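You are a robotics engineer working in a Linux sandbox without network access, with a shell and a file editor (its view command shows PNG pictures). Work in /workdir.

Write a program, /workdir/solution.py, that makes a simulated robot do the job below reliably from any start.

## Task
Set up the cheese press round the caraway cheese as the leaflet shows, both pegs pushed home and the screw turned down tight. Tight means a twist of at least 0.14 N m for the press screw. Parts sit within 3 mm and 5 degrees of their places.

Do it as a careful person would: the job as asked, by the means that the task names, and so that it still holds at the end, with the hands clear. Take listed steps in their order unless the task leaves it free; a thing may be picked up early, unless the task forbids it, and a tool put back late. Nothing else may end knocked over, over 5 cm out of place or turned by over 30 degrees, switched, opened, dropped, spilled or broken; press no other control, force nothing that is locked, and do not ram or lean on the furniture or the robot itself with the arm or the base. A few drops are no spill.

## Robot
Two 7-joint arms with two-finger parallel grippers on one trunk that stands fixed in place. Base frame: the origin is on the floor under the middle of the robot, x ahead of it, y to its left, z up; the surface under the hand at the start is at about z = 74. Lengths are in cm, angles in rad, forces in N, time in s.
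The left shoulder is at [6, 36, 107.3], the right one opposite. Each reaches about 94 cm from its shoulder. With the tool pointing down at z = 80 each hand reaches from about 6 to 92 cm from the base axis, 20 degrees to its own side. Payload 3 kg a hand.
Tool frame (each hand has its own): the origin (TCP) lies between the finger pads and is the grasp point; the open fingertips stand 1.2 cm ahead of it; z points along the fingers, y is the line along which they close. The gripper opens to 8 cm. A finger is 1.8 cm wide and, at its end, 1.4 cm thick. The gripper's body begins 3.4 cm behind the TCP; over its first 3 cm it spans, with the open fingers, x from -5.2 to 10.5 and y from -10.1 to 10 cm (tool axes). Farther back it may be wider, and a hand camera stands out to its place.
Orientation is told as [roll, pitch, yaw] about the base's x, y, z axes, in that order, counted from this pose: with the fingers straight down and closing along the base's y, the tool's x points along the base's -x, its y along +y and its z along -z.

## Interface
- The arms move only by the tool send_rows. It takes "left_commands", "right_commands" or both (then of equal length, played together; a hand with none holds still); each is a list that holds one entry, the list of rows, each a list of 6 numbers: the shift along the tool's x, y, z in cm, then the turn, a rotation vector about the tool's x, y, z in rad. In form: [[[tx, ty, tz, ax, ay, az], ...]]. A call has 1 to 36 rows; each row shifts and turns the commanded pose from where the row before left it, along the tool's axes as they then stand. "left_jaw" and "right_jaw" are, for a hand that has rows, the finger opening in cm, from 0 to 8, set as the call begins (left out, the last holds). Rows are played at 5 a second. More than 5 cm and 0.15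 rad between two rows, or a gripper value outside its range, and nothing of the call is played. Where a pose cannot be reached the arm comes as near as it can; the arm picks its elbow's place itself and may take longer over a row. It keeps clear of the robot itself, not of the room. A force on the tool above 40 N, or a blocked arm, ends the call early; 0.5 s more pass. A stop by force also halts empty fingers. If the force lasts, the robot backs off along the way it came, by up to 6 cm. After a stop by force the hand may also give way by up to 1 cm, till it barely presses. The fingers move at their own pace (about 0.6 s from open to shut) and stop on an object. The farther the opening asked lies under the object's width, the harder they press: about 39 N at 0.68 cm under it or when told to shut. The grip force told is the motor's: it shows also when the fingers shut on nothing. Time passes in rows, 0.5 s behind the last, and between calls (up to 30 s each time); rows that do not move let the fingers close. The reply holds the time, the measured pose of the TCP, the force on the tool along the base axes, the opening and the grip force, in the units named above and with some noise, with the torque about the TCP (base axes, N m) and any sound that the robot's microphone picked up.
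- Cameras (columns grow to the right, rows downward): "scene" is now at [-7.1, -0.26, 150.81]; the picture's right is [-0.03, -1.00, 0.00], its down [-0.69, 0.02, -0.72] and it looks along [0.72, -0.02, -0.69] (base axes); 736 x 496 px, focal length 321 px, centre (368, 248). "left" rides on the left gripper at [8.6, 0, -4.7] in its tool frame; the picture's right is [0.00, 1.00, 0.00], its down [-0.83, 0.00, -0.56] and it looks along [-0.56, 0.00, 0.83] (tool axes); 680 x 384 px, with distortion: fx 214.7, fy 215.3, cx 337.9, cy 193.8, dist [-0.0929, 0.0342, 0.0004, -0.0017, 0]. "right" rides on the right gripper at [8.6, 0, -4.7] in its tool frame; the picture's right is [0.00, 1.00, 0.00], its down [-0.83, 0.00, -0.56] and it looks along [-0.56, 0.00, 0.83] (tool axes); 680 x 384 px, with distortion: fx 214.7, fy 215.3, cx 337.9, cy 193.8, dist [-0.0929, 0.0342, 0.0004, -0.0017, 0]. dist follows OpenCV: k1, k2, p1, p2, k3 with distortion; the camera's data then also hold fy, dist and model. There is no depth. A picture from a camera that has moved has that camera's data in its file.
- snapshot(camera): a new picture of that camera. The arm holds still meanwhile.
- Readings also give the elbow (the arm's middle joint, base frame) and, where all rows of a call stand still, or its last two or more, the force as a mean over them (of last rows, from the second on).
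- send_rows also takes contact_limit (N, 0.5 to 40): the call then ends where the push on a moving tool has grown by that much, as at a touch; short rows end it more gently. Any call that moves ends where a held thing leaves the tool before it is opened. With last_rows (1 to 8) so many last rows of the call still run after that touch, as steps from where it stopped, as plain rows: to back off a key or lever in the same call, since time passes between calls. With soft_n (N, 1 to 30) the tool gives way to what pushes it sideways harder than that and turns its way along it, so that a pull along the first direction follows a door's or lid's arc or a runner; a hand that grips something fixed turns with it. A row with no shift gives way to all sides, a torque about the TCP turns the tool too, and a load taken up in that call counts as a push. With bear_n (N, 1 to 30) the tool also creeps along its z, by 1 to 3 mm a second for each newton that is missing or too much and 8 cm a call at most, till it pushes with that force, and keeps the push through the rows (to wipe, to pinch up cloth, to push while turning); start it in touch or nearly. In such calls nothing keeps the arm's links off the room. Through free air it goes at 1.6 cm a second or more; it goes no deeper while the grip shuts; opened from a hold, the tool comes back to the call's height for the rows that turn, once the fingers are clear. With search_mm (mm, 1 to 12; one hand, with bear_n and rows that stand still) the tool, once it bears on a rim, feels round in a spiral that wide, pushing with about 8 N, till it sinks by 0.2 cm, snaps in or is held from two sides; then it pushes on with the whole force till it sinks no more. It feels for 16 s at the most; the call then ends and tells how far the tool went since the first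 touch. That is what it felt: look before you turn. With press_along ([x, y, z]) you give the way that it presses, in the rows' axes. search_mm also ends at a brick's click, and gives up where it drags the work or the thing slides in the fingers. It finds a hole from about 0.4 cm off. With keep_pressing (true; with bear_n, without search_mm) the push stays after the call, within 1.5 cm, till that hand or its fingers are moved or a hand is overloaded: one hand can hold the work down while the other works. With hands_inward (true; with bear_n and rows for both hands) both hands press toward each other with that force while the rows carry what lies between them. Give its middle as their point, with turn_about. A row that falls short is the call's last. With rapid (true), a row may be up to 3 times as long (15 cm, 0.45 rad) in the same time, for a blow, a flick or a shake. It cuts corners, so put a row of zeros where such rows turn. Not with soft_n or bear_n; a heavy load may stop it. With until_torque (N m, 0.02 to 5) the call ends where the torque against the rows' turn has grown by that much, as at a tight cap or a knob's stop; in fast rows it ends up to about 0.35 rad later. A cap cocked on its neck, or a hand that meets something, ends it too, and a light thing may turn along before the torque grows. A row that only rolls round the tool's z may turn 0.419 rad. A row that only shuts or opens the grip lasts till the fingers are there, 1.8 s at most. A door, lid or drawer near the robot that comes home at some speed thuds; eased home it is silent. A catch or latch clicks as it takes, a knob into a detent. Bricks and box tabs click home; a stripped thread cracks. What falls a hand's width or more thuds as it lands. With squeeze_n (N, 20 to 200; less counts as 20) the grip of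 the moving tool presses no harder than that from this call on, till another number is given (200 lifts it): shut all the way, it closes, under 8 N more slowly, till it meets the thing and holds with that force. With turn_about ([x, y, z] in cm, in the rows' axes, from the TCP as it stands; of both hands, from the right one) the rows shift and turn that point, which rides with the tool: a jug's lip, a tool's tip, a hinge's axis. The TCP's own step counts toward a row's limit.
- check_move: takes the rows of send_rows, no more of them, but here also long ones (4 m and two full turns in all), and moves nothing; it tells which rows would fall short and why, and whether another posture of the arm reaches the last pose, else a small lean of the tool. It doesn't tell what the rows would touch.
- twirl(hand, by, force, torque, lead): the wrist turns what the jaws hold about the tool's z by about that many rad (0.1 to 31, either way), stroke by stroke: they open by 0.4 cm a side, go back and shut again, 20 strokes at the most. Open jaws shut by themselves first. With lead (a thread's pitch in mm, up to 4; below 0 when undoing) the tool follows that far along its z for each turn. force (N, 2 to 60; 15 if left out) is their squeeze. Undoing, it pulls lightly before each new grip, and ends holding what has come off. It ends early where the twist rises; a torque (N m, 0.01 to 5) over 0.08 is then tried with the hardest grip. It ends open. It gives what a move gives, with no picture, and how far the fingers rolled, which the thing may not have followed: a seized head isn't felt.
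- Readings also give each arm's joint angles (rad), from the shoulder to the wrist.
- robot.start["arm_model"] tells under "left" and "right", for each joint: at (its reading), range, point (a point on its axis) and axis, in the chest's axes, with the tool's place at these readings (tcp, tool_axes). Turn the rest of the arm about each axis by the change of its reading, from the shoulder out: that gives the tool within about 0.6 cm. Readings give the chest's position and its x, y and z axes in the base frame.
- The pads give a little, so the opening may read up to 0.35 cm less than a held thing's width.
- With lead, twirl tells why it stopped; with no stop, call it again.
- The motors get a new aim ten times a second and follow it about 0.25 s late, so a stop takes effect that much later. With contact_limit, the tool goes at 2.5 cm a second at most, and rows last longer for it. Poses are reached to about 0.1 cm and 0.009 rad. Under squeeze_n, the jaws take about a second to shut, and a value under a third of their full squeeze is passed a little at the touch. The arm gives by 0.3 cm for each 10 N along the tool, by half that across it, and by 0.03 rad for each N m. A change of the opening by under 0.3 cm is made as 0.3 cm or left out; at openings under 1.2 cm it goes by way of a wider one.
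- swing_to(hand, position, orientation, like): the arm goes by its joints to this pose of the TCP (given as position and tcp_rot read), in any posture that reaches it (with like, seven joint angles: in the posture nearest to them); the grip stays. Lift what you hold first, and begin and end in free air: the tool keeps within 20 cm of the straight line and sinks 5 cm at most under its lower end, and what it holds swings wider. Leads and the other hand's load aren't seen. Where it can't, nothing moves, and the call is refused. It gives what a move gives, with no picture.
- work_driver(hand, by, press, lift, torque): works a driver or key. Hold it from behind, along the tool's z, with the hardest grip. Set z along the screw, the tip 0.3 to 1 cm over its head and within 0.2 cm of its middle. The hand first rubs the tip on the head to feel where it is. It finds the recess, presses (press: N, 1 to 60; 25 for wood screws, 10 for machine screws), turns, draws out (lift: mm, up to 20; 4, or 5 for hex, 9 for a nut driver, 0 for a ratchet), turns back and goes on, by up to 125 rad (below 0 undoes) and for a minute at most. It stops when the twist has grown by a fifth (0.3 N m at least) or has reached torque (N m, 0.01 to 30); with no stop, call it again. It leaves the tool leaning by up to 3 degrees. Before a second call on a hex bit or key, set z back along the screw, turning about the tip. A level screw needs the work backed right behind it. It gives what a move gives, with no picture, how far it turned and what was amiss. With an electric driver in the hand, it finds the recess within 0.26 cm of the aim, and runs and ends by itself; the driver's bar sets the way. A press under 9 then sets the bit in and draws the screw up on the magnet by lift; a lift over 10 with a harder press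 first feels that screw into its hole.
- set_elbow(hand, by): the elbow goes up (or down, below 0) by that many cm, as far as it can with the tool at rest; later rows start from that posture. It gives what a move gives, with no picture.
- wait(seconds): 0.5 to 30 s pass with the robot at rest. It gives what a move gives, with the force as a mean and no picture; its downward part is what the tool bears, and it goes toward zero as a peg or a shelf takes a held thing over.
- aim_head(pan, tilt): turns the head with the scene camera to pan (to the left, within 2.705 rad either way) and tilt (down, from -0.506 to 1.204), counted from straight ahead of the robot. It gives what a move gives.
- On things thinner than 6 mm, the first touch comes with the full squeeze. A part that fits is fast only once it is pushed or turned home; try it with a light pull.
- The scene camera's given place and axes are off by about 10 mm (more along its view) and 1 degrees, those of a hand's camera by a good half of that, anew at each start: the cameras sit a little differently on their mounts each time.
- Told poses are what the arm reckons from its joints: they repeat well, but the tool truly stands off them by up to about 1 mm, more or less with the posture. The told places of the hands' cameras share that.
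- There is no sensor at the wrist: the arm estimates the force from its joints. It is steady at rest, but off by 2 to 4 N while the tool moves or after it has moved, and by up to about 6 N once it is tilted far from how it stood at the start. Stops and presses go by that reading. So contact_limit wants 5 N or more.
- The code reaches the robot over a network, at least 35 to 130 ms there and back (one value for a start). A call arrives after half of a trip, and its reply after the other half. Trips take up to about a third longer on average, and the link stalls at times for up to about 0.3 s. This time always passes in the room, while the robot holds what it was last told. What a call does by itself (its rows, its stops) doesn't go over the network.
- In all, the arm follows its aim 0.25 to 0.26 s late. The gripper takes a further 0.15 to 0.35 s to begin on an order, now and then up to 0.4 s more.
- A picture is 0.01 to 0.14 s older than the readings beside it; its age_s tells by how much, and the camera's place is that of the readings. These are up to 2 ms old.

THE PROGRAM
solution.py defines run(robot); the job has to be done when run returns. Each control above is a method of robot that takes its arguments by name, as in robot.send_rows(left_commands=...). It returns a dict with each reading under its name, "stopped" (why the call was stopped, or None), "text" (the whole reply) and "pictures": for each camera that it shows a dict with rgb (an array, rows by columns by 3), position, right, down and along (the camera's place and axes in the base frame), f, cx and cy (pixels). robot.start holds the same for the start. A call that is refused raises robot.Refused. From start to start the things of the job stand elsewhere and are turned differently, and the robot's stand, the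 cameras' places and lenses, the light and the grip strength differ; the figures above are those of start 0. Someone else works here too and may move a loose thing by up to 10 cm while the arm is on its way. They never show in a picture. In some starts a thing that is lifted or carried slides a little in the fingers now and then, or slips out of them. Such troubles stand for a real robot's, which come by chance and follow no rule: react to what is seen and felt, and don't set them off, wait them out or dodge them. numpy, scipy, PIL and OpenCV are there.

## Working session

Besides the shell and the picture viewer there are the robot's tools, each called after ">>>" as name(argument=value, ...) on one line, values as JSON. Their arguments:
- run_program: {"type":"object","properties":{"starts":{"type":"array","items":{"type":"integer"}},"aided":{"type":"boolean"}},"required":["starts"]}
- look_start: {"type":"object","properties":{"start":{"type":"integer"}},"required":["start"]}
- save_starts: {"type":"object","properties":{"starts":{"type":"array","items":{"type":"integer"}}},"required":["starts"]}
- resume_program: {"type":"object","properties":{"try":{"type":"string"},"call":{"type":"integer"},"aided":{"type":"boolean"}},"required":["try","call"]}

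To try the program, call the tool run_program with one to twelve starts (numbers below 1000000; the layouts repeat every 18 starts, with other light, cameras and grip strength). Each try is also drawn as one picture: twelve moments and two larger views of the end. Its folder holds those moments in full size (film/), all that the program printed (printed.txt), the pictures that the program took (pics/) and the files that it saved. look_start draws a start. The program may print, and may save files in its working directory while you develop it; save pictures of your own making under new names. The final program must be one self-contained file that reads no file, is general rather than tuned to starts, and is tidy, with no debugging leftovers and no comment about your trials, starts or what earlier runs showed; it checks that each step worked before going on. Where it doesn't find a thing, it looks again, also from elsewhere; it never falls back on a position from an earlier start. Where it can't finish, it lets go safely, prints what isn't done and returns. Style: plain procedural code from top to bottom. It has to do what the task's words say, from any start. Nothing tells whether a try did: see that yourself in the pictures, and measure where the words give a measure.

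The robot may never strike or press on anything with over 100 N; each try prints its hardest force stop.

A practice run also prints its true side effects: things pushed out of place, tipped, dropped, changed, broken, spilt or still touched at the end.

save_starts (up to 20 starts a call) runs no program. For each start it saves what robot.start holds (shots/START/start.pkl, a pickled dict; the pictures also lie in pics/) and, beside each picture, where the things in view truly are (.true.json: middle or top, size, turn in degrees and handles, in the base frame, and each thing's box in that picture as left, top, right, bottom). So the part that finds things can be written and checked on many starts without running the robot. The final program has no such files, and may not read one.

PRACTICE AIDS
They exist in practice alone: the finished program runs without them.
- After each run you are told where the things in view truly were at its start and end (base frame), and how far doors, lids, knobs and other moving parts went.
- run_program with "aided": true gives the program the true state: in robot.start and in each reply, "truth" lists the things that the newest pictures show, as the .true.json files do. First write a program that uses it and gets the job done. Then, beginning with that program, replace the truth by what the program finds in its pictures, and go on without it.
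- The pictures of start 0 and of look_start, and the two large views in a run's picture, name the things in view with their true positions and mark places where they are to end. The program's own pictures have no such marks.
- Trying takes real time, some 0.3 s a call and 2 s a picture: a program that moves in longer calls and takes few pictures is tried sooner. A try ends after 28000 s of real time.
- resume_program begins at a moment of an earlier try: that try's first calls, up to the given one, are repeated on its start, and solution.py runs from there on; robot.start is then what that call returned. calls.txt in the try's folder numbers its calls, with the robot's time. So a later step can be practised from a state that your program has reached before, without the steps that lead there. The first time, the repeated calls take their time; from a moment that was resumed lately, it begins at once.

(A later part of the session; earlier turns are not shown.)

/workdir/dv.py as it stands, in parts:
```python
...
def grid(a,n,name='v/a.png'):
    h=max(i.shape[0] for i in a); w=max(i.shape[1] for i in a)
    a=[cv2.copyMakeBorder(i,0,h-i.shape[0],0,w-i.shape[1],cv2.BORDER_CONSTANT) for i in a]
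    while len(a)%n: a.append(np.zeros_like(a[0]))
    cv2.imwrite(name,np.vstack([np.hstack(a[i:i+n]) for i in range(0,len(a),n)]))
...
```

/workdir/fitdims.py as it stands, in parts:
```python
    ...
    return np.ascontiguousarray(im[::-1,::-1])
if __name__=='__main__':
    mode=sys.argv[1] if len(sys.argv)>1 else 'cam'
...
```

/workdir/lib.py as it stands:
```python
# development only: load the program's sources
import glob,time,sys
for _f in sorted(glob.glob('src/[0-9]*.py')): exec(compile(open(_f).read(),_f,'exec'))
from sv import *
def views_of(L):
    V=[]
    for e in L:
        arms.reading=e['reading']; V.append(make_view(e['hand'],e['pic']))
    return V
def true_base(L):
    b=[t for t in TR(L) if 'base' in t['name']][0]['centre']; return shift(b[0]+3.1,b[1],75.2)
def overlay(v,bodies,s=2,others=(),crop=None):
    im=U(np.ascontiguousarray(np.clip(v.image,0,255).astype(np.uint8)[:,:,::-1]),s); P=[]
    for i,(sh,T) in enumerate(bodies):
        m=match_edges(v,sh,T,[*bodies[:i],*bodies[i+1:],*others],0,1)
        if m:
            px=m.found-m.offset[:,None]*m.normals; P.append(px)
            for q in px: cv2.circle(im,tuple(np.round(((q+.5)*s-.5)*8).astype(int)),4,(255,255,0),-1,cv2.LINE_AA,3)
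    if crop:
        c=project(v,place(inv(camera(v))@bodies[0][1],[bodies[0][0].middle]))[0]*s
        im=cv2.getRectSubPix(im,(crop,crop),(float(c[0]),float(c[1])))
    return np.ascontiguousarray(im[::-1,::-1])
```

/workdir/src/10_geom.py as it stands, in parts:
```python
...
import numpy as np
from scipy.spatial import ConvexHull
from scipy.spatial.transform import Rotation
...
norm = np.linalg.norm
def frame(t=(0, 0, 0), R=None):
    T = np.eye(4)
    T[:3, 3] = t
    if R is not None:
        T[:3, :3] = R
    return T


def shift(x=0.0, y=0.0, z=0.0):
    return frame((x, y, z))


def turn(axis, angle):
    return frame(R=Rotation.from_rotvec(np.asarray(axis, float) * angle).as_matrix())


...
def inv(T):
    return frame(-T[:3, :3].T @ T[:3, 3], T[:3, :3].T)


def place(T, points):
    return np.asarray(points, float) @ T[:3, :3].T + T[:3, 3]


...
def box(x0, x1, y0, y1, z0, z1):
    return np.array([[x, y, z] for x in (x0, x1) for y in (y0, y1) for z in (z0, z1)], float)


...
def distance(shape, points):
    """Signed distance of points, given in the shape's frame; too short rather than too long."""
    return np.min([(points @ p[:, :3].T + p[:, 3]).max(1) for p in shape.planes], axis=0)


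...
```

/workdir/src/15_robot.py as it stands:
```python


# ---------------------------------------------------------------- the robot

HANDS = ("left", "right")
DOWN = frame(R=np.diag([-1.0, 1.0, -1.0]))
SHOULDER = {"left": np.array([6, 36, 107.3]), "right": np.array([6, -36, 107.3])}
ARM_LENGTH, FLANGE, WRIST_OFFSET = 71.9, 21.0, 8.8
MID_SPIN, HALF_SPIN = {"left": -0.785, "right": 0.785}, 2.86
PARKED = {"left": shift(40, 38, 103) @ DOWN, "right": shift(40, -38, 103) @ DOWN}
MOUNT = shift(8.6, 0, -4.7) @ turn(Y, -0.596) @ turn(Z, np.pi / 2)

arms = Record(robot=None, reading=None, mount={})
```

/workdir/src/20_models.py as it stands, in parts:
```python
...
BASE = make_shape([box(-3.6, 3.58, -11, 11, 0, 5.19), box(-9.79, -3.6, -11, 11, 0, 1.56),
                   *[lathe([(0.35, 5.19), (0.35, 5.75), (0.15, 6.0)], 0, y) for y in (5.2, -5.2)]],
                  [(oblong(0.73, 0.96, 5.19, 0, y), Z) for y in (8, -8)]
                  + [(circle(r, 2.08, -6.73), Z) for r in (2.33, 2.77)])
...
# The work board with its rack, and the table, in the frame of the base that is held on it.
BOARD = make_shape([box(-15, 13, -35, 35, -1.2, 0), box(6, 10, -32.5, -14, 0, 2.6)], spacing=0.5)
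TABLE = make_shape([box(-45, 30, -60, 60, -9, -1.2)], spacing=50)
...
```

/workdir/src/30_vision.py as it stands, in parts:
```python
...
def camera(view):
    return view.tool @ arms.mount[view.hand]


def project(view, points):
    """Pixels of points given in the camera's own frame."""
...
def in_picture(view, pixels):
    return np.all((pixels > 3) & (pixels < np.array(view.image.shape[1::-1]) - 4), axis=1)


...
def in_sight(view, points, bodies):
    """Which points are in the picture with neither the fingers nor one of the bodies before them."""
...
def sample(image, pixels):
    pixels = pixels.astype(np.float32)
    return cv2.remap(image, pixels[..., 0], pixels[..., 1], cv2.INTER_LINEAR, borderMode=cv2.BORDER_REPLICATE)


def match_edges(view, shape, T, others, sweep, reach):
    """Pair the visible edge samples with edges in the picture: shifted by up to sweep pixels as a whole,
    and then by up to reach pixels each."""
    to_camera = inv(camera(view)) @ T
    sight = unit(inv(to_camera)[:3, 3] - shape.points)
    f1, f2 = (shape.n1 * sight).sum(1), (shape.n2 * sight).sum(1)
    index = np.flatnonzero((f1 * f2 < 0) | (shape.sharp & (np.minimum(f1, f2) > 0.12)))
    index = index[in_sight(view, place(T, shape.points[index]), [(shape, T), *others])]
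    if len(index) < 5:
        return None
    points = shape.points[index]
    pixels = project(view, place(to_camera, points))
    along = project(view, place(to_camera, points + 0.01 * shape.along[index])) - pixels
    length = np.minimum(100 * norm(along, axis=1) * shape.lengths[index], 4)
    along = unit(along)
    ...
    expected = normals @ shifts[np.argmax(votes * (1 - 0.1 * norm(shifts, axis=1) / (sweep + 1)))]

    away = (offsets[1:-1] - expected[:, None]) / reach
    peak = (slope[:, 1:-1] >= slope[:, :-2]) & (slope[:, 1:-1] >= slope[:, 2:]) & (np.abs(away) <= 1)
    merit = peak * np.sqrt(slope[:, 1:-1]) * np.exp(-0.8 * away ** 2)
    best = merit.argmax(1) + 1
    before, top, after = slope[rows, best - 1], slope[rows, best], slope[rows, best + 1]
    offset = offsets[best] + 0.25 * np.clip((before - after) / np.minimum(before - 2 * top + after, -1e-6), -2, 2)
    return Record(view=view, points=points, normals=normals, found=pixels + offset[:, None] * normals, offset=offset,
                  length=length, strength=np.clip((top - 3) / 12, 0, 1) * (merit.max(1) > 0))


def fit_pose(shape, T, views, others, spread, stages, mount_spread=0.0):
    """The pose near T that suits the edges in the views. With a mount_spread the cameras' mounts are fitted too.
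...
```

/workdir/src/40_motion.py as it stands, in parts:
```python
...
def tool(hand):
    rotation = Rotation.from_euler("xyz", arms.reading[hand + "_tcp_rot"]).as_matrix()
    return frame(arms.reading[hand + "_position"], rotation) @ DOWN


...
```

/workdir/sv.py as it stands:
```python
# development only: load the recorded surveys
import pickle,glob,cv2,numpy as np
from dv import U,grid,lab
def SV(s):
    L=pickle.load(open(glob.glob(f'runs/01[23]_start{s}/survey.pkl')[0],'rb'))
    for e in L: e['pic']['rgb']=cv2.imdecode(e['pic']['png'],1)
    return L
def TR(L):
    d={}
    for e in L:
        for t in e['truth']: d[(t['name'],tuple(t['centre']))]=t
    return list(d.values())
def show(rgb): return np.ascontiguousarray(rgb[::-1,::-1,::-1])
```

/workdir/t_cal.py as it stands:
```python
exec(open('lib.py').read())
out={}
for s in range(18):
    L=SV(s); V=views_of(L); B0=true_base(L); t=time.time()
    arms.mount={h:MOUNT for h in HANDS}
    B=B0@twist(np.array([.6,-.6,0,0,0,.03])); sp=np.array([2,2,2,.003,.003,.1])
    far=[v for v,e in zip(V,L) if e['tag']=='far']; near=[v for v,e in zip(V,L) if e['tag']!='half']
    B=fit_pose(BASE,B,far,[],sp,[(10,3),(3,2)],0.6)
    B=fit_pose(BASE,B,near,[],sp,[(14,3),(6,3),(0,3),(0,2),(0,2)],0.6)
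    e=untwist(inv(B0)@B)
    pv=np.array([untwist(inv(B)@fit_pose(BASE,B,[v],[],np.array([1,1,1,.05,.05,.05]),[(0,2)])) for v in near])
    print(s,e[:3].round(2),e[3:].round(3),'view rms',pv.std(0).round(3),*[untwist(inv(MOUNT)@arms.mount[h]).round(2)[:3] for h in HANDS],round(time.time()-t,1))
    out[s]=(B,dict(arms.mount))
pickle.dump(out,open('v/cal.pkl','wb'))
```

View /workdir/v/a.png

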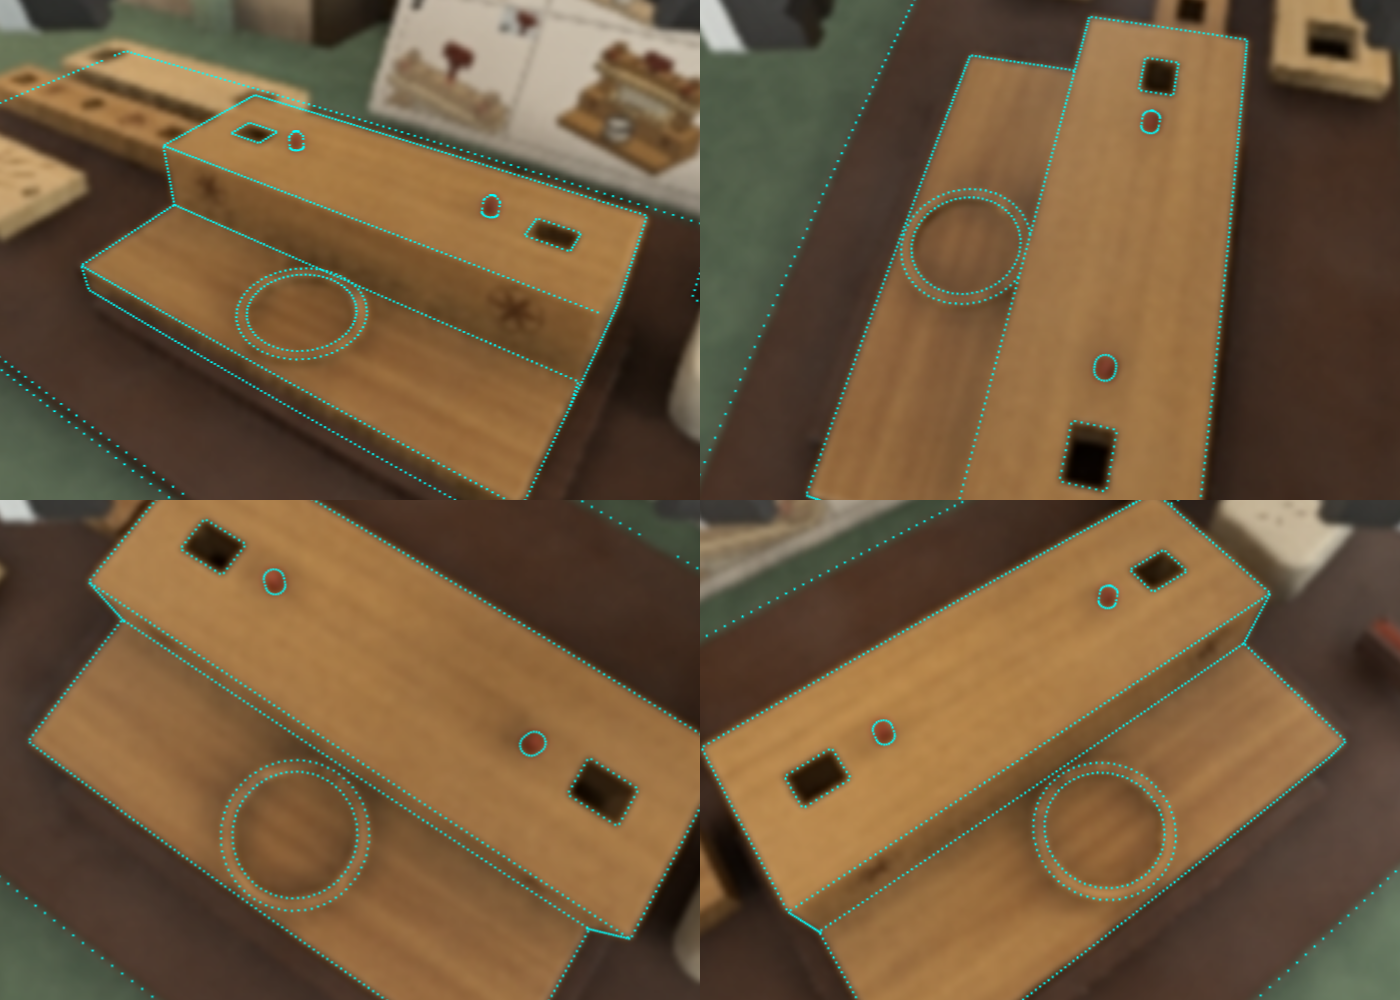

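```bash
cd /workdir && python - <<'E'
s=open('src/30_vision.py').read()
s=s.replace("""np.flatnonzero((f1 * f2 < 0) | (shape.sharp & (np.minimum(f1, f2) > 0.12)))""","""np.flatnonzero(np.where(shape.sharp, np.maximum(f1, f2) > 0.3, f1 * f2 < 0))""")
s=s.replace("return Record(view=view, points=points,","return Record(view=view, index=index, points=points,")
open('src/30_vision.py','w').write(s)
s=open('src/20_models.py').read()
s=s.replace("box(6, 10, -32.5, -14, 0, 2.6)], spacing=0.5)","box(6, 10, -32.5, -14, 0, 2.6),\n                    box(-10.8, 4.6, -12, 12, 0, 0.7)], spacing=0.5)")
open('src/20_models.py','w').write(s)
s=open('t_cal.py').read()
s=s.replace("far,[],","far,[(BOARD,B)],").replace("near,[],","near,[(BOARD,B)],").replace("[v],[],","[v],[(BOARD,B)],").replace("    print(s,e","    R.append((e,pv.std(0)))\n    if len(sys.argv)>1: print(s,e").replace("out={}","out={}; R=[]")
s+="R=np.array(R); print('bias',R[:,0].mean(0).round(4),'sd',R[:,0].std(0).round(4),'\\nview',R[:,1].mean(0).round(4))\n"
open('t_cal.py','w').write(s)
E
python t_cal.py; cat > t_edge.py <<'E'
exec(open('lib.py').read())
C=pickle.load(open('v/cal.pkl','rb'))
def edge_report(shape,items,minw=30):
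    acc={}
    for v,T,m in items:
        tc=inv(camera(v))@T; local=place(tc,m.points); px=project(v,local)
        rate=np.array([((project(v,local+1e-3*e)-px)*m.normals).sum(1) for e in (X,Y,Z)]).T/1e-3@tc[:3,:3]
        for i,r,o,w in zip(m.index,rate,m.offset,m.strength*m.length):
            a=shape.along[i]; p=shape.points[i]
            key=(tuple((p-a*(p@a)).round(2)+0),tuple(abs(a).round(2))) if abs(a).max()>.999 else ('curve',round(p[2],1),np.sign(round(p[1]/4)))
            acc.setdefault(key,[]).append(np.r_[r,o,w])
    for k,q in acc.items():
        q=np.array(q); w=q[:,4]/(1+q[:,3]**2)
        if w.sum()<minw*10: continue
        d=np.linalg.solve(q[:,:3].T@(q[:,:3]*w[:,None])+np.eye(3)*w.sum()*1,q[:,:3].T@(w*q[:,3]))
        print([[float(x) for x in y] for y in k] if k[0]!='curve' else k,int(w.sum()),d.round(3),'rms',np.sqrt((w*(q[:,3]-q[:,:3]@d)**2).sum()/w.sum()).round(2))
if __name__=='__main__':
    items=[]
    for s in range(18):
        L=SV(s); V=[v for v,e in zip(views_of(L),L) if e['tag']=='base']; B,arms.mount=C[s]; B=true_base(L)
        B=fit_pose(BASE,B,V,[(BOARD,B)],np.ones(6)*1e-4,[(0,3),(0,2)],0.6)
        for v in V:
            v.tool=v.tool@arms.mount[v.hand]@inv(MOUNT); v.hand='n'; arms.mount['n']=MOUNT
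        items+=[(v,B,match_edges(v,BASE,B,[(BOARD,B)],0,2)) for v in V]
    edge_report(BASE,items,100)
E
python t_edge.py
```

```text
bias [ 0.008   0.0016 -0.0324  0.0008 -0.0035 -0.0008] sd [0.021  0.0354 0.0368 0.001  0.0015 0.0024] 
view [0.0581 0.0495 0.0565 0.0035 0.0044 0.003 ]
[[0.0, -11.0, 5.19], [1.0, 0.0, 0.0]] 6209 [-0.    -0.005 -0.007] rms 0.43
[[3.58, 0.0, 5.19], [0.0, 1.0, 0.0]] 22174 [0.003 0.    0.004] rms 0.3
[[-3.6, 0.0, 5.19], [0.0, 1.0, 0.0]] 22166 [-0.001 -0.    -0.034] rms 0.32
[[0.0, 11.0, 5.19], [1.0, 0.0, 0.0]] 6086 [-0.     0.017 -0.001] rms 0.43
[[0.0, -11.0, 1.56], [1.0, 0.0, 0.0]] 5987 [ 0.     0.003 -0.023] rms 0.39
[[-3.6, 0.0, 1.56], [0.0, 1.0, 0.0]] 8628 [ 0.006 -0.     0.006] rms 0.52
[[-9.79, 0.0, 1.56], [0.0, 1.0, 0.0]] 22187 [ 0.004  0.    -0.038] rms 0.33
[[0.0, 11.0, 1.56], [1.0, 0.0, 0.0]] 5927 [-0.    -0.011 -0.014] rms 0.35
[[0.73, 0.0, 5.19], [0.0, 1.0, 0.0]] 3795 [-0.029 -0.     0.001] rms 0.32
[[0.0, 8.96, 5.19], [1.0, 0.0, 0.0]] 1289 [ 0.    -0.005  0.012] rms 0.46
[[-0.73, 0.0, 5.19], [0.0, 1.0, 0.0]] 4026 [0.009 0.    0.015] rms 0.3
[[0.0, 7.04, 5.19], [1.0, 0.0, 0.0]] 1331 [-0.     0.009  0.005] rms 0.41
[[0.0, -7.04, 5.19], [1.0, 0.0, 0.0]] 1353 [-0.    -0.003 -0.002] rms 0.41
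[[0.0, -8.96, 5.19], [1.0, 0.0, 0.0]] 1349 [0.    0.019 0.018] rms 0.4
('curve', np.float64(2.1), np.int64(0)) 13992 [-0.001 -0.005  0.023] rms 0.5
('curve', np.float64(2.1), np.int64(1)) 5322 [ 0.004 -0.007  0.008] rms 0.46
('curve', np.float64(2.1), np.int64(-1)) 5507 [0.004 0.002 0.011] rms 0.45
```

```bash
cd /workdir && cat > t_col.py <<'E'
exec(open('lib.py').read())
C=pickle.load(open('v/cal.pkl','rb'))
rng=np.random.default_rng(0)
def core(sh,d=0.15,n=300):
    p=rng.uniform(sh.corners.min(0),sh.corners.max(0),(20000,3)); return p[distance(sh,p)<-d][:n]
def nominal(B,L):
    T=[('base',BASE,B),('drain',DRAIN,B@shift(-7.5,23.5,.8)),('bar',BAR,B@shift(1,23.5,.8)),('lid',LID,B@shift(8.5,23.5,.8)),('cheese',CHEESE,B@shift(0,-19,0))]
    T+=[('post',POST,B@shift(8,y,0.1)) for y in(-16.5,-23)]+[('peg',PEG,B@shift(-6.5,y,1.6)@turn(Y,-np.pi/2)) for y in(-17,-24)]
    c=[t for t in TR(L) if 'cup' in t['name']][0]
    if c['tilt']==0: T.append(('cup',CUP,frame(np.array(c['centre'])-[0,0,1.5])))
    return T
if __name__=='__main__':
  D=[]
  for s in range(18):
    L=SV(s); V=views_of(L); B,arms.mount=C[s]; N=nominal(true_base(L),L); B=N[0][2]
    for vi,v in enumerate(V):
        def add(name,P,oth):
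            P=P[in_sight(v,P,oth)&(norm(P-camera(v)[:3,3],axis=1)<45)]
            if len(P)>5: D.append((s,vi,name,sample(v.image,project(v,place(inv(camera(v)),P))[None])[0]))
        allb=[(a,b) for _,a,b in N]
        for i,(n,sh,T) in enumerate(N): add(n,place(T,core(sh,0.2 if n=='peg' else 0.35)),allb[:i]+allb[i+1:]+[(BOARD,B)])
        add('board',place(B,rng.uniform([-14,-33,0.02],[12,33,0.03],(600,3))),[(a,b@shift(0,0,0)) for a,b in allb])
        add('table',place(B,rng.uniform([-35,-50,-1.1],[-17,50,-1.1],(400,3))),allb)
        add('table',place(B,rng.uniform([-15,-52,-1.1],[15,-46,-1.1],(100,3))),allb)
  pickle.dump(D,open('v/col.pkl','wb'))
E
python t_col.py && python - <<'E'
import pickle,numpy as np,cv2
D=pickle.load(open('/workdir/v/col.pkl','rb'))
def f(p): q=np.log(p+8); return np.c_[q[:,0]-q[:,1],q[:,2]-q[:,1],np.log(p.mean(1)+8)]
col=dict(base=(0,140,255),drain=(0,255,255),lid=(0,255,255),bar=(0,100,200),post=(0,180,200),cheese=(255,255,255),peg=(0,0,255),cup=(255,150,0),board=(200,0,200),table=(0,255,0))
im=np.zeros((1000,1500,3),np.uint8); rng=np.random.default_rng(0)
ref={}; refl={}
for s in range(18):
    for h in (0,1):
        ref[s,h]=np.median(np.vstack([f(p) for a,vi,n,p in D if a==s and vi//8==h and n=='base']),0)
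    print(s,ref[s,0].round(2),ref[s,1].round(2),[round(float(np.median(f(p)[:,2])),2) for a,vi,n,p in D if a==s and n=='base' and vi>=8]) if s<8 else 0
for s,vi,n,p in D:
    F=f(p); F=F[rng.random(len(F))<(0.05 if n in('board','table') else .1)]
    for row,G in enumerate((F-[.3,-.5,4.9],F-ref[s,vi//8])):
        for k,(i,j) in enumerate(((0,1),(0,2),(1,2))):
            x=(G[:,i]+(0.8 if i==0 else 0.4))*330; y=(G[:,j]+(0.5 if j==1 else 1.6))*(330 if j==1 else 200)
            ok=(x>0)&(x<499)&(y>0)&(y<499); im[row*500+499-y[ok].astype(int),k*500+x[ok].astype(int)]=col[n]
cv2.imwrite('/workdir/v/a.png',im)
E
```

```text
0 [ 0.21 -0.38  4.82] [ 0.23 -0.39  4.87] [4.87, 4.7, 4.95, 4.83, 4.91, 4.89, 4.92, 4.81]
1 [ 0.3  -0.52  4.94] [ 0.28 -0.51  4.93] [4.74, 4.8, 4.95, 4.93, 5.0, 4.93, 4.93, 4.96]
2 [ 0.29 -0.48  4.8 ] [ 0.19 -0.45  4.97] [4.92, 5.08, 4.97, 5.0, 4.9, 4.94, 5.03]
3 [ 0.31 -0.48  4.99] [ 0.28 -0.46  5.15] [5.08, 4.94, 5.2, 5.24, 5.15, 5.15, 5.16, 5.13]
4 [ 0.28 -0.47  4.78] [ 0.25 -0.48  4.79] [4.76, 4.88, 4.83, 4.83, 4.76, 4.76, 4.77]
5 [ 0.29 -0.52  5.25] [ 0.35 -0.59  5.06] [5.03, 5.19, 5.04, 5.17, 5.08, 5.0, 4.87]
6 [ 0.22 -0.43  4.87] [ 0.24 -0.42  4.87] [5.01, 4.82, 4.87, 4.92, 4.86, 4.97, 4.79]
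7 [ 0.28 -0.48  4.96] [ 0.28 -0.48  4.95] [4.77, 4.89, 4.99, 5.03, 4.92, 4.93, 4.97, 4.91]
```

View /workdir/v/a.png

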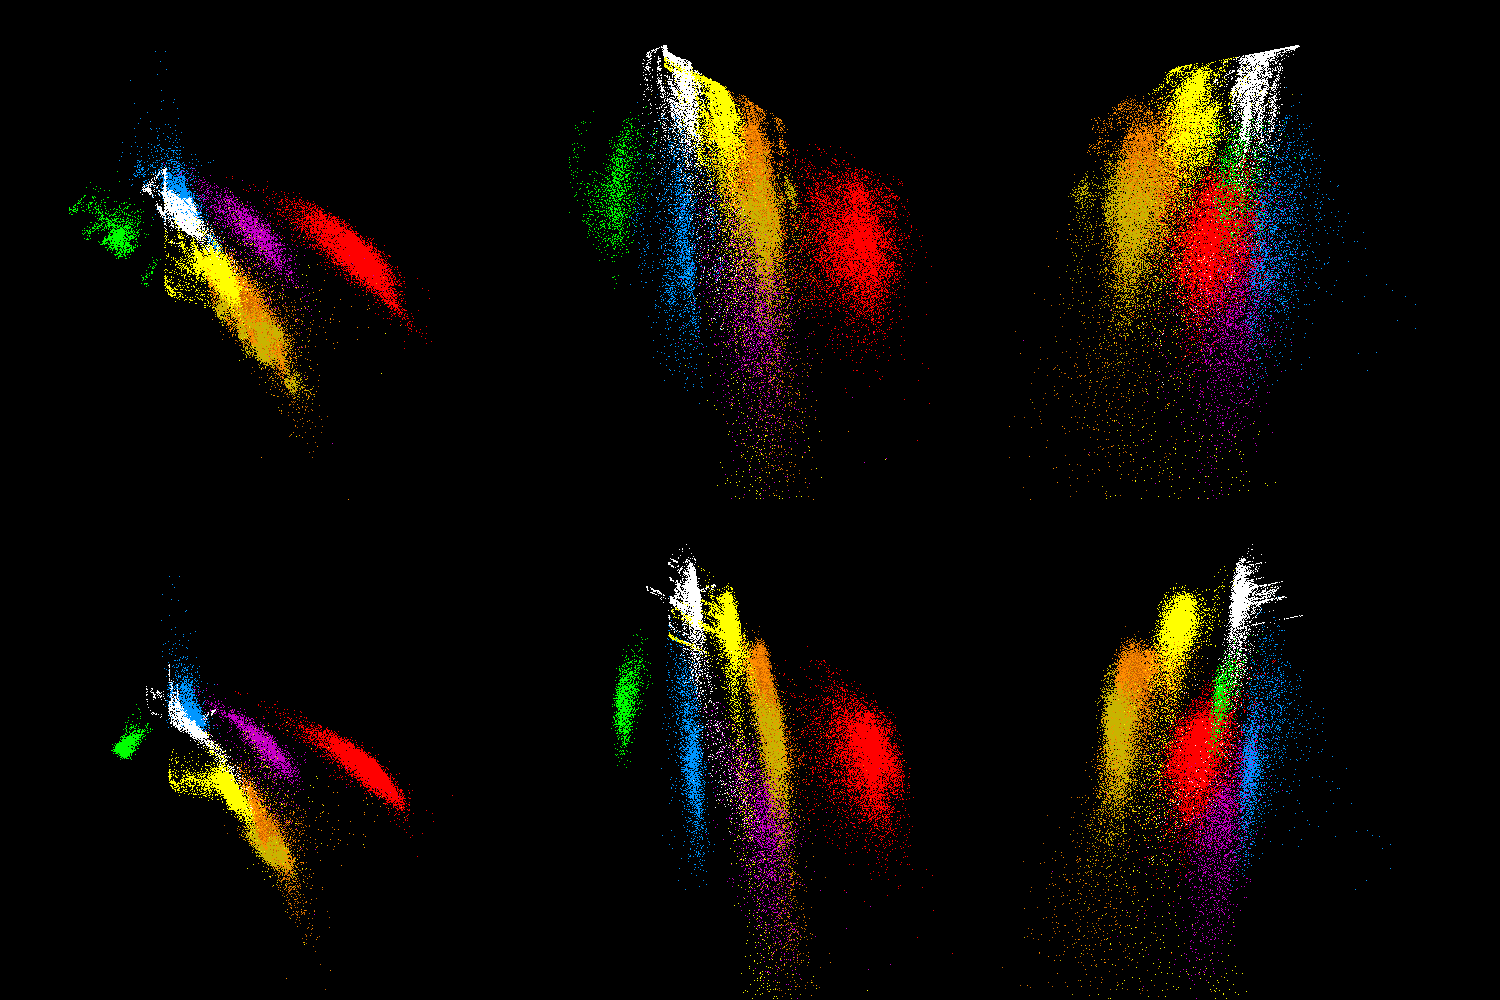

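```bash
cd /workdir && python - <<'E'
import pickle,numpy as np
from scipy.cluster.vq import kmeans2
D=pickle.load(open('/workdir/v/col.pkl','rb'))
ref={(s,h):np.median(np.vstack([p for a,vi,n,p in D if a==s and vi//8==h and n=='base']),0) for s in range(18) for h in (0,1)}
R=np.array(list(ref.values())); print(np.median(R,0),R.min(0),R.max(0))
W=np.array([180,132,80.])
A=np.array([[1,-1,0],[0,-1,1],[.04,.04,.04]])/0.05
G=dict(wood=['base','bar','post'],pale=['drain','lid'],cheese=['cheese'],cup=['cup'],red=['peg'],board=['board'],table=['table'])
K=dict(wood=4,pale=3,cheese=2,cup=2,red=3,board=3,table=2)
P={};F={}
for g,ns in G.items():
    q=np.vstack([np.log(p*W/ref[s,vi//8]+8) for s,vi,n,p in D if n in ns])@A.T; F[g]=q
    c,l=kmeans2(q,K[g],seed=1,minit='++'); P[g]=c
    print(g,[tuple(int(x) for x in r) for r in (np.exp(c@np.linalg.inv(A).T)-8).round()],np.bincount(l)*100//len(l))
names=[g for g in G for _ in P[g]]; Cc=np.vstack([P[g] for g in G])
for g in G:
    l=((F[g][::5,None]-Cc)**2).sum(2).argmin(1); print(g,{k:round(float(np.mean([names[i]==k for i in l])),3) for k in G})
E
```

```text
[181.64896 136.01556  82.45177] [147.82501 113.0092   65.45552] [250.57301 185.81158 111.11393]
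wood [(165, 120, 72), (124, 86, 47), (174, 130, 85), (58, 36, 22)] [53 31 13  1]
pale [(212, 172, 121), (69, 51, 32), (205, 183, 135)] [79  7 12]
cheese [(212, 196, 171), (107, 88, 65)] [93  6]
cup [(114, 108, 107), (91, 83, 74)] [23 76]
red [(138, 81, 66), (135, 66, 46), (139, 73, 55)] [13 36 49]
board [(70, 47, 32), (73, 51, 40), (89, 69, 59)] [14 53 31]
table [(126, 140, 116), (109, 125, 100)] [29 70]
wood {'wood': 0.979, 'pale': 0.015, 'cheese': 0.002, 'cup': 0.0, 'red': 0.002, 'board': 0.003, 'table': 0.0}
pale {'wood': 0.07, 'pale': 0.907, 'cheese': 0.009, 'cup': 0.0, 'red': 0.0, 'board': 0.013, 'table': 0.0}
cheese {'wood': 0.002, 'pale': 0.012, 'cheese': 0.927, 'cup': 0.056, 'red': 0.0, 'board': 0.0, 'table': 0.002}
cup {'wood': 0.0, 'pale': 0.0, 'cheese': 0.022, 'cup': 0.978, 'red': 0.0, 'board': 0.0, 'table': 0.0}
red {'wood': 0.0, 'pale': 0.0, 'cheese': 0.0, 'cup': 0.0, 'red': 0.994, 'board': 0.006, 'table': 0.0}
board {'wood': 0.023, 'pale': 0.017, 'cheese': 0.013, 'cup': 0.024, 'red': 0.008, 'board': 0.914, 'table': 0.0}
table {'wood': 0.0, 'pale': 0.0, 'cheese': 0.0, 'cup': 0.0, 'red': 0.0, 'board': 0.0, 'table': 1.0}
```

```bash
cd /workdir && cat > src/25_parts.py <<'E'

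# Colours as they look when the base's wood is balanced to BASE_COLOUR. The last group is the background.
WOOD, WHITE, RED = range(3)
BASE_COLOUR = np.array([180, 132, 80])
PALETTE = [[(175, 130, 82), (124, 86, 47), (212, 175, 124), (205, 190, 135), (84, 60, 32)],
           [(215, 200, 175), (235, 232, 225), (114, 108, 107), (95, 87, 77)],
           [(138, 81, 66), (135, 66, 46), (90, 40, 28)],
           [(70, 48, 35), (89, 69, 59), (105, 88, 82), (120, 135, 110), (70, 84, 62), (28, 22, 18)]]

SAME = np.eye(4)
HALF_TURN = [SAME, turn(Z, np.pi)]
ALL_ROUND = [turn(Z, a) for a in np.arange(24) * np.pi / 12]
ON_SIDE, UPSIDE_DOWN = turn(X, np.pi / 2), turn(X, np.pi)


def make_kind(shape, colour, rests=(SAME,), turns=(SAME,), likes=()):
    """What there is to know about a sort of part.

    rests: the ways it can lie. turns: turns that leave it the same. likes: turns after which it looks much the same."""
    points = np.random.default_rng(0).uniform(shape.corners.min(0) - 1, shape.corners.max(0) + 1, (20000, 3))
    depth = distance(shape, points)
    return Record(shape=shape, colour=colour, rests=rests, turns=turns, likes=[SAME, *likes],
                  core=points[depth < -0.1][:80], halo=points[(depth > 0.4) & (depth < 0.9)][:80])


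KINDS = {
    "base": make_kind(BASE, WOOD),
    "leaflet": make_kind(LEAFLET, WHITE),
    "cup": make_kind(CUP, WHITE, [SAME, SAME, ON_SIDE, UPSIDE_DOWN], ALL_ROUND, [UPSIDE_DOWN]),
    "drain board": make_kind(DRAIN, WOOD),
    "post": make_kind(POST, WOOD, [SAME, ON_SIDE, turn(Y, np.pi / 2)], HALF_TURN,
                      [turn(Z, np.pi / 2), UPSIDE_DOWN, UPSIDE_DOWN @ turn(Z, np.pi / 2)]),
    "cheese": make_kind(CHEESE, WHITE),
    "pressing board": make_kind(LID, WOOD, turns=HALF_TURN),
    "crossbar": make_kind(BAR, WOOD, turns=HALF_TURN),
    "peg": make_kind(PEG, RED, [ON_SIDE], ALL_ROUND, [UPSIDE_DOWN]),
    "screw": make_kind(SCREW, RED, [SAME, turn(X, 1.8), UPSIDE_DOWN], HALF_TURN),
}
E
cat > src/35_search.py <<'E'


# ---------------------------------------------------------------- colours and the search for parts


def tones(rgb):
    return np.log(np.asarray(rgb, np.float32) + 8) @ np.array([[20, 0, 0.8], [-20, -20, 0.8], [0, 20, 0.8]], np.float32)


def colours(view):
    """For each pixel, how surely it is wood, white or red, and whether it is clear of the fingers."""
    if view.colours is None:
        pixels = tones(view.image * arms.balance[view.hand])
        apart = np.dstack([np.min([((pixels - t) ** 2).sum(2) for t in tones(group)], axis=0) for group in PALETTE])
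        share = np.exp(-0.5 * (apart - apart.min(2, keepdims=True)))
        view.colours = np.dstack([share[..., :3] / share.sum(2, keepdims=True), np.ones_like(share[..., 0])])
        for shape, T in view.fingers:
            outline = cv2.convexHull(project(view, place(inv(camera(view)) @ T, shape.corners)).astype(np.int32))
            cv2.fillConvexPoly(view.colours, outline, (0, 0, 0, 0))
    return view.colours


def colour_field(views, low, high):
    """For each cell of the space between low and high, the share of the views that see each colour there."""
    cells = np.mgrid[tuple(slice(a, b, CELL) for a, b in zip(low, high))].astype(np.float32)
    points = cells.reshape(3, -1).T
    total = np.zeros((len(points), 4), np.float32)
    for view in views:
        local = place(inv(camera(view)), points)
        pixels = project(view, local)
        seen = np.flatnonzero(in_picture(view, pixels) & (local[:, 2] > 2))
        u, v = (pixels[seen] + 0.5).astype(int).T
        total[seen] += colours(view)[v, u] / (local[seen] ** 2).sum(1, keepdims=True)
    share = total[:, :3] / (total[:, 3:] + 0.15 * total[:, 3].mean())
    return Record(low=np.array(low), points=points, share=share, size=cells.shape[1:])


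def guesses(kind, field, others, count):
    """Poses at which the kind's shape fills a patch of its colour, found by random search and hill climbing."""
    share = field.share[:, kind.colour] ** 2
    seeds = np.flatnonzero(share > 0.2)
    for shape, T in others:
        local = place(inv(T), field.points[seeds])
        near = np.flatnonzero(norm(local - shape.middle, axis=1) < shape.radius)
        share[seeds[near[distance(shape, local[near]) < 0.1]]] = 0
    if not share[seeds].any():
        return []
    volume, random = share.reshape(field.size), np.random.default_rng(1)
    probes = np.vstack([kind.core, kind.halo]) - kind.shape.middle

    def score(R, t):
        cells = (t[:, None] + probes @ R.transpose(0, 2, 1) - field.low) / CELL
        value = map_coordinates(volume, cells.reshape(-1, 3).T, order=1).reshape(len(t), -1)
        return value[:, :len(kind.core)].mean(1) - 0.8 * value[:, len(kind.core):].mean(1)

    def shaken(R, spread):
        return Rotation.from_rotvec(random.normal(size=(len(R), 3)) * spread).as_matrix() @ R

    rests = np.array([rest[:3, :3] for rest in kind.rests])
    R = shaken(rests[random.integers(len(rests), size=20000)], [0, 0, 9])
    t = field.points[random.choice(seeds, len(R), p=share[seeds] / share[seeds].sum())].astype(float)
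    best = np.argsort(-score(R, t))[:150]
    R, t = R[best], t[best]
    value = score(R, t)
    for stride in np.geomspace(0.9, 0.1, 120):
        new_R = shaken(R, stride / kind.shape.radius * np.array([kind.sway, kind.sway, 1.5]))
        new_t = t + stride * random.normal(size=t.shape) * 0.6
        new_value = score(new_R, new_t)
        better = new_value > value
        R[better], t[better], value[better] = new_R[better], new_t[better], new_value[better]
    found = []
    for i in np.argsort(-value):
        T = frame(t[i], R[i]) @ frame(-kind.shape.middle)
        if value[i] > 0.4 * value.max() and len(found) < count and all(apart(kind, T, U) > 1.2 for U in found):
            found.append(T)
    return found


def apart(kind, T, U):
    """How far the corners of a part lie apart at two poses, at most."""
    corners = kind.shape.corners
    return min(norm(place(T @ S, corners) - place(U, corners), axis=1).max() for S in kind.turns)


def support(kind, T, views, others):
    """How well the views bear out a part at this pose (0 to 1), and how many pixels of its edges they see."""
    agreed = seen = coloured = 0.0
    core = place(T, kind.core)
    for view in views:
        match = match_edges(view, kind.shape, T, others, 0, 2.5)
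        inside = core[in_sight(view, core, others)]
        if match and len(inside):
            u, v = (project(view, place(inv(camera(view)), inside)) + 0.5).astype(int).T
            seen += match.length.sum()
            agreed += match.length @ (match.strength * np.exp(-0.5 * match.offset ** 2))
            coloured += match.length.sum() * colours(view)[v, u, kind.colour].mean()
    return agreed * coloured / max(seen, 1) ** 2, seen


def nearest_views(views, point, count=6):
    return sorted(views, key=lambda view: norm(camera(view)[:3, 3] - point))[:count]


def search(kind, field, views, others):
    """The best supported pose of a part of this kind, and its support."""
    best = None, 0.0
    middle = frame(kind.shape.middle)
    for guess in guesses(kind, field, others, 5):
        near = nearest_views(views, place(guess, kind.shape.middle))
        for like in kind.likes:
            T = fit_pose(kind.shape, guess @ middle @ like @ inv(middle), near, others, LOOSE, [(4, 3), (0, 3), (0, 2)])
            value = support(kind, T, near, others)[0]
            DEBUG.append((T,value))
            if value > best[1]:
                best = T, value
    return best
E
sed -i 's/^from scipy.spatial import ConvexHull/from scipy.ndimage import map_coordinates\nfrom scipy.spatial import ConvexHull/' src/10_geom.py
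sed -i 's/^arms = Record(robot=None, reading=None, mount={})/arms = Record(robot=None, reading=None, mount={}, balance={})/' src/15_robot.py
python - <<'E'
s=open('src/25_parts.py').read()
s=s.replace("likes=()):","likes=(), sway=1.0):").replace("likes=[SAME, *likes],","likes=[SAME, *likes], sway=sway,").replace('make_kind(BASE, WOOD)','make_kind(BASE, WOOD, sway=0)').replace('make_kind(LEAFLET, WHITE)','make_kind(LEAFLET, WHITE, sway=0)')
s+="\nCELL = 0.45\nLOOSE = np.array([1, 1, 1, 0.3, 0.3, 0.3])\nDEBUG=[]\n"
open('src/25_parts.py','w').write(s)
E
cat > t_search.py <<'E'
exec(open('lib.py').read())
from t_col import nominal
C=pickle.load(open('v/cal.pkl','rb'))
NM={'drain':'drain board','bar':'crossbar','lid':'pressing board'}
ims=[]; RES={}
for s in map(int,sys.argv[1:]) if len(sys.argv)>1 else range(18):
    L=SV(s); V=views_of(L); B,arms.mount=C[s]; N=nominal(true_base(L),L); t0=time.time()
    for h in HANDS:
        P=place(B,KINDS['base'].core); arms.balance[h]=BASE_COLOUR/np.median(np.vstack([sample(v.image,project(v,place(inv(camera(v)),P[in_sight(v,P,[])]))[None])[0] for v in V if v.hand==h and in_sight(v,P,[]).any()]),0)
    F=colour_field(V,B[:3,3]+[-35,-52,-1.2],B[:3,3]+[22,52,15]); t1=time.time()
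    others=[(BASE,B),(BOARD,B)]; line=[]; RES[s]=[]
    for k in ['pressing board','crossbar','drain board','cheese','post','post','cup','screw','peg','peg']:
        DEBUG.clear(); T,val=search(KINDS[k],F,V,others)
        if T is None: line.append(k+' NONE'); continue
        sec=max([v for U_,v in DEBUG if apart(KINDS[k],T,U_)>0.5 and (k not in('post','peg') or norm(place(T,KINDS[k].shape.middle)-place(U_,KINDS[k].shape.middle))<3)],default=0)
        tr=[apart(KINDS[k],T,q) for n,_,q in N if NM.get(n,n)==k]
        if k in('screw','cup'):
            t=[t for t in TR(L) if k in t['name']][0]; e=norm(place(T,KINDS[k].shape.middle)-t['centre']); line.append(f"{k} {val:.2f}/{sec:.2f} e{e:.2f} t{np.degrees(np.arccos(T[2,2])):.0f}/{t['tilt']}")
        else: line.append(f"{k[:5]} {val:.2f}/{sec:.2f} e{min(tr):.2f}")
        others.append((KINDS[k].shape,T)); RES[s].append((k,T))
    print(s,' | '.join(line),f'{t1-t0:.0f}s {time.time()-t1:.0f}s',flush=True)
pickle.dump(RES,open('v/res.pkl','wb'))
E
python t_search.py 0 1 2 3
```

```text
0 press 0.35/0.35 e27.84 | cross 0.62/0.32 e2.43 | drain 0.35/0.30 e39.90 | chees 0.86/0.55 e0.15 | post 0.43/0.41 e0.87 | post 0.30/0.30 e15.07 | cup 0.76/0.75 e0.15 t4/0 | screw 0.25/0.20 e29.70 t23/103 | peg 0.77/0.44 e0.15 | peg 0.42/0.39 e27.07 4s 10s
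1 press 0.37/0.36 e28.27 | cross 0.93/0.63 e0.05 | drain 0.44/0.43 e38.91 | chees 0.88/0.59 e0.12 | post 0.36/0.34 e3.27 | post 0.33/0.32 e1.06 | cup 0.24/0.24 e20.61 t168/24 | screw 0.61/0.48 e0.08 t3/0 | peg 0.79/0.41 e0.13 | peg 0.71/0.41 e0.13 4s 11s
2 press 0.45/0.35 e28.75 | cross 0.64/0.62 e1.44 | drain 0.32/0.31 e20.82 | chees 0.89/0.62 e0.18 | post 0.43/0.40 e0.91 | post 0.36/0.36 e48.93 | cup 0.28/0.27 e20.83 t24/20 | screw 0.23/0.18 e23.30 t158/1 | peg 0.77/0.53 e0.15 | peg 0.38/0.38 e25.91 4s 11s
3 press 0.34/0.33 e24.69 | cross 0.79/0.58 e0.27 | drain 0.44/0.34 e41.14 | chees 0.84/0.54 e0.22 | post 0.39/0.35 e0.97 | post 0.20/0.20 e20.95 | cup 0.27/0.25 e12.58 t161/0 | screw 0.24/0.22 e26.88 t33/137 | peg 0.77/0.38 e0.14 | peg 0.48/0.46 e24.82 4s 11s
```

```bash
cd /workdir && cat > t_field.py <<'E'
exec(open('lib.py').read())
C=pickle.load(open('v/cal.pkl','rb'))
def setup(s):
    L=SV(s); V=views_of(L); B,arms.mount=C[s]
    for h in HANDS:
        P=place(B,KINDS['base'].core); arms.balance[h]=BASE_COLOUR/np.median(np.vstack([sample(v.image,project(v,place(inv(camera(v)),P[in_sight(v,P,[])]))[None])[0] for v in V if v.hand==h and in_sight(v,P,[]).any()]),0)
    return L,V,B
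if __name__=='__main__':
    L,V,B=setup(int(sys.argv[1]))
    F=colour_field(V,B[:3,3]+[-35,-52,-1.2],B[:3,3]+[22,52,15]); S=F.share.reshape(*F.size,3)
    cv=lambda a:(np.stack([a[...,1],a[...,1]+a[...,0],a[...,1]+a[...,0]*.6+a[...,2]],-1).clip(0,1)*255).astype(np.uint8)
    a=[cv2.resize(cv(x[::-1,::-1]**2),(680,384),interpolation=cv2.INTER_NEAREST) for x in (S[:,:,2],S[:,:,6],S[:,:,18])]
    a+=[cv(colours(V[i])[::-1,::-1]) for i in (6,14,15)]
    grid(a,3)
E
python t_field.py 0
```

```text
(no output)
```

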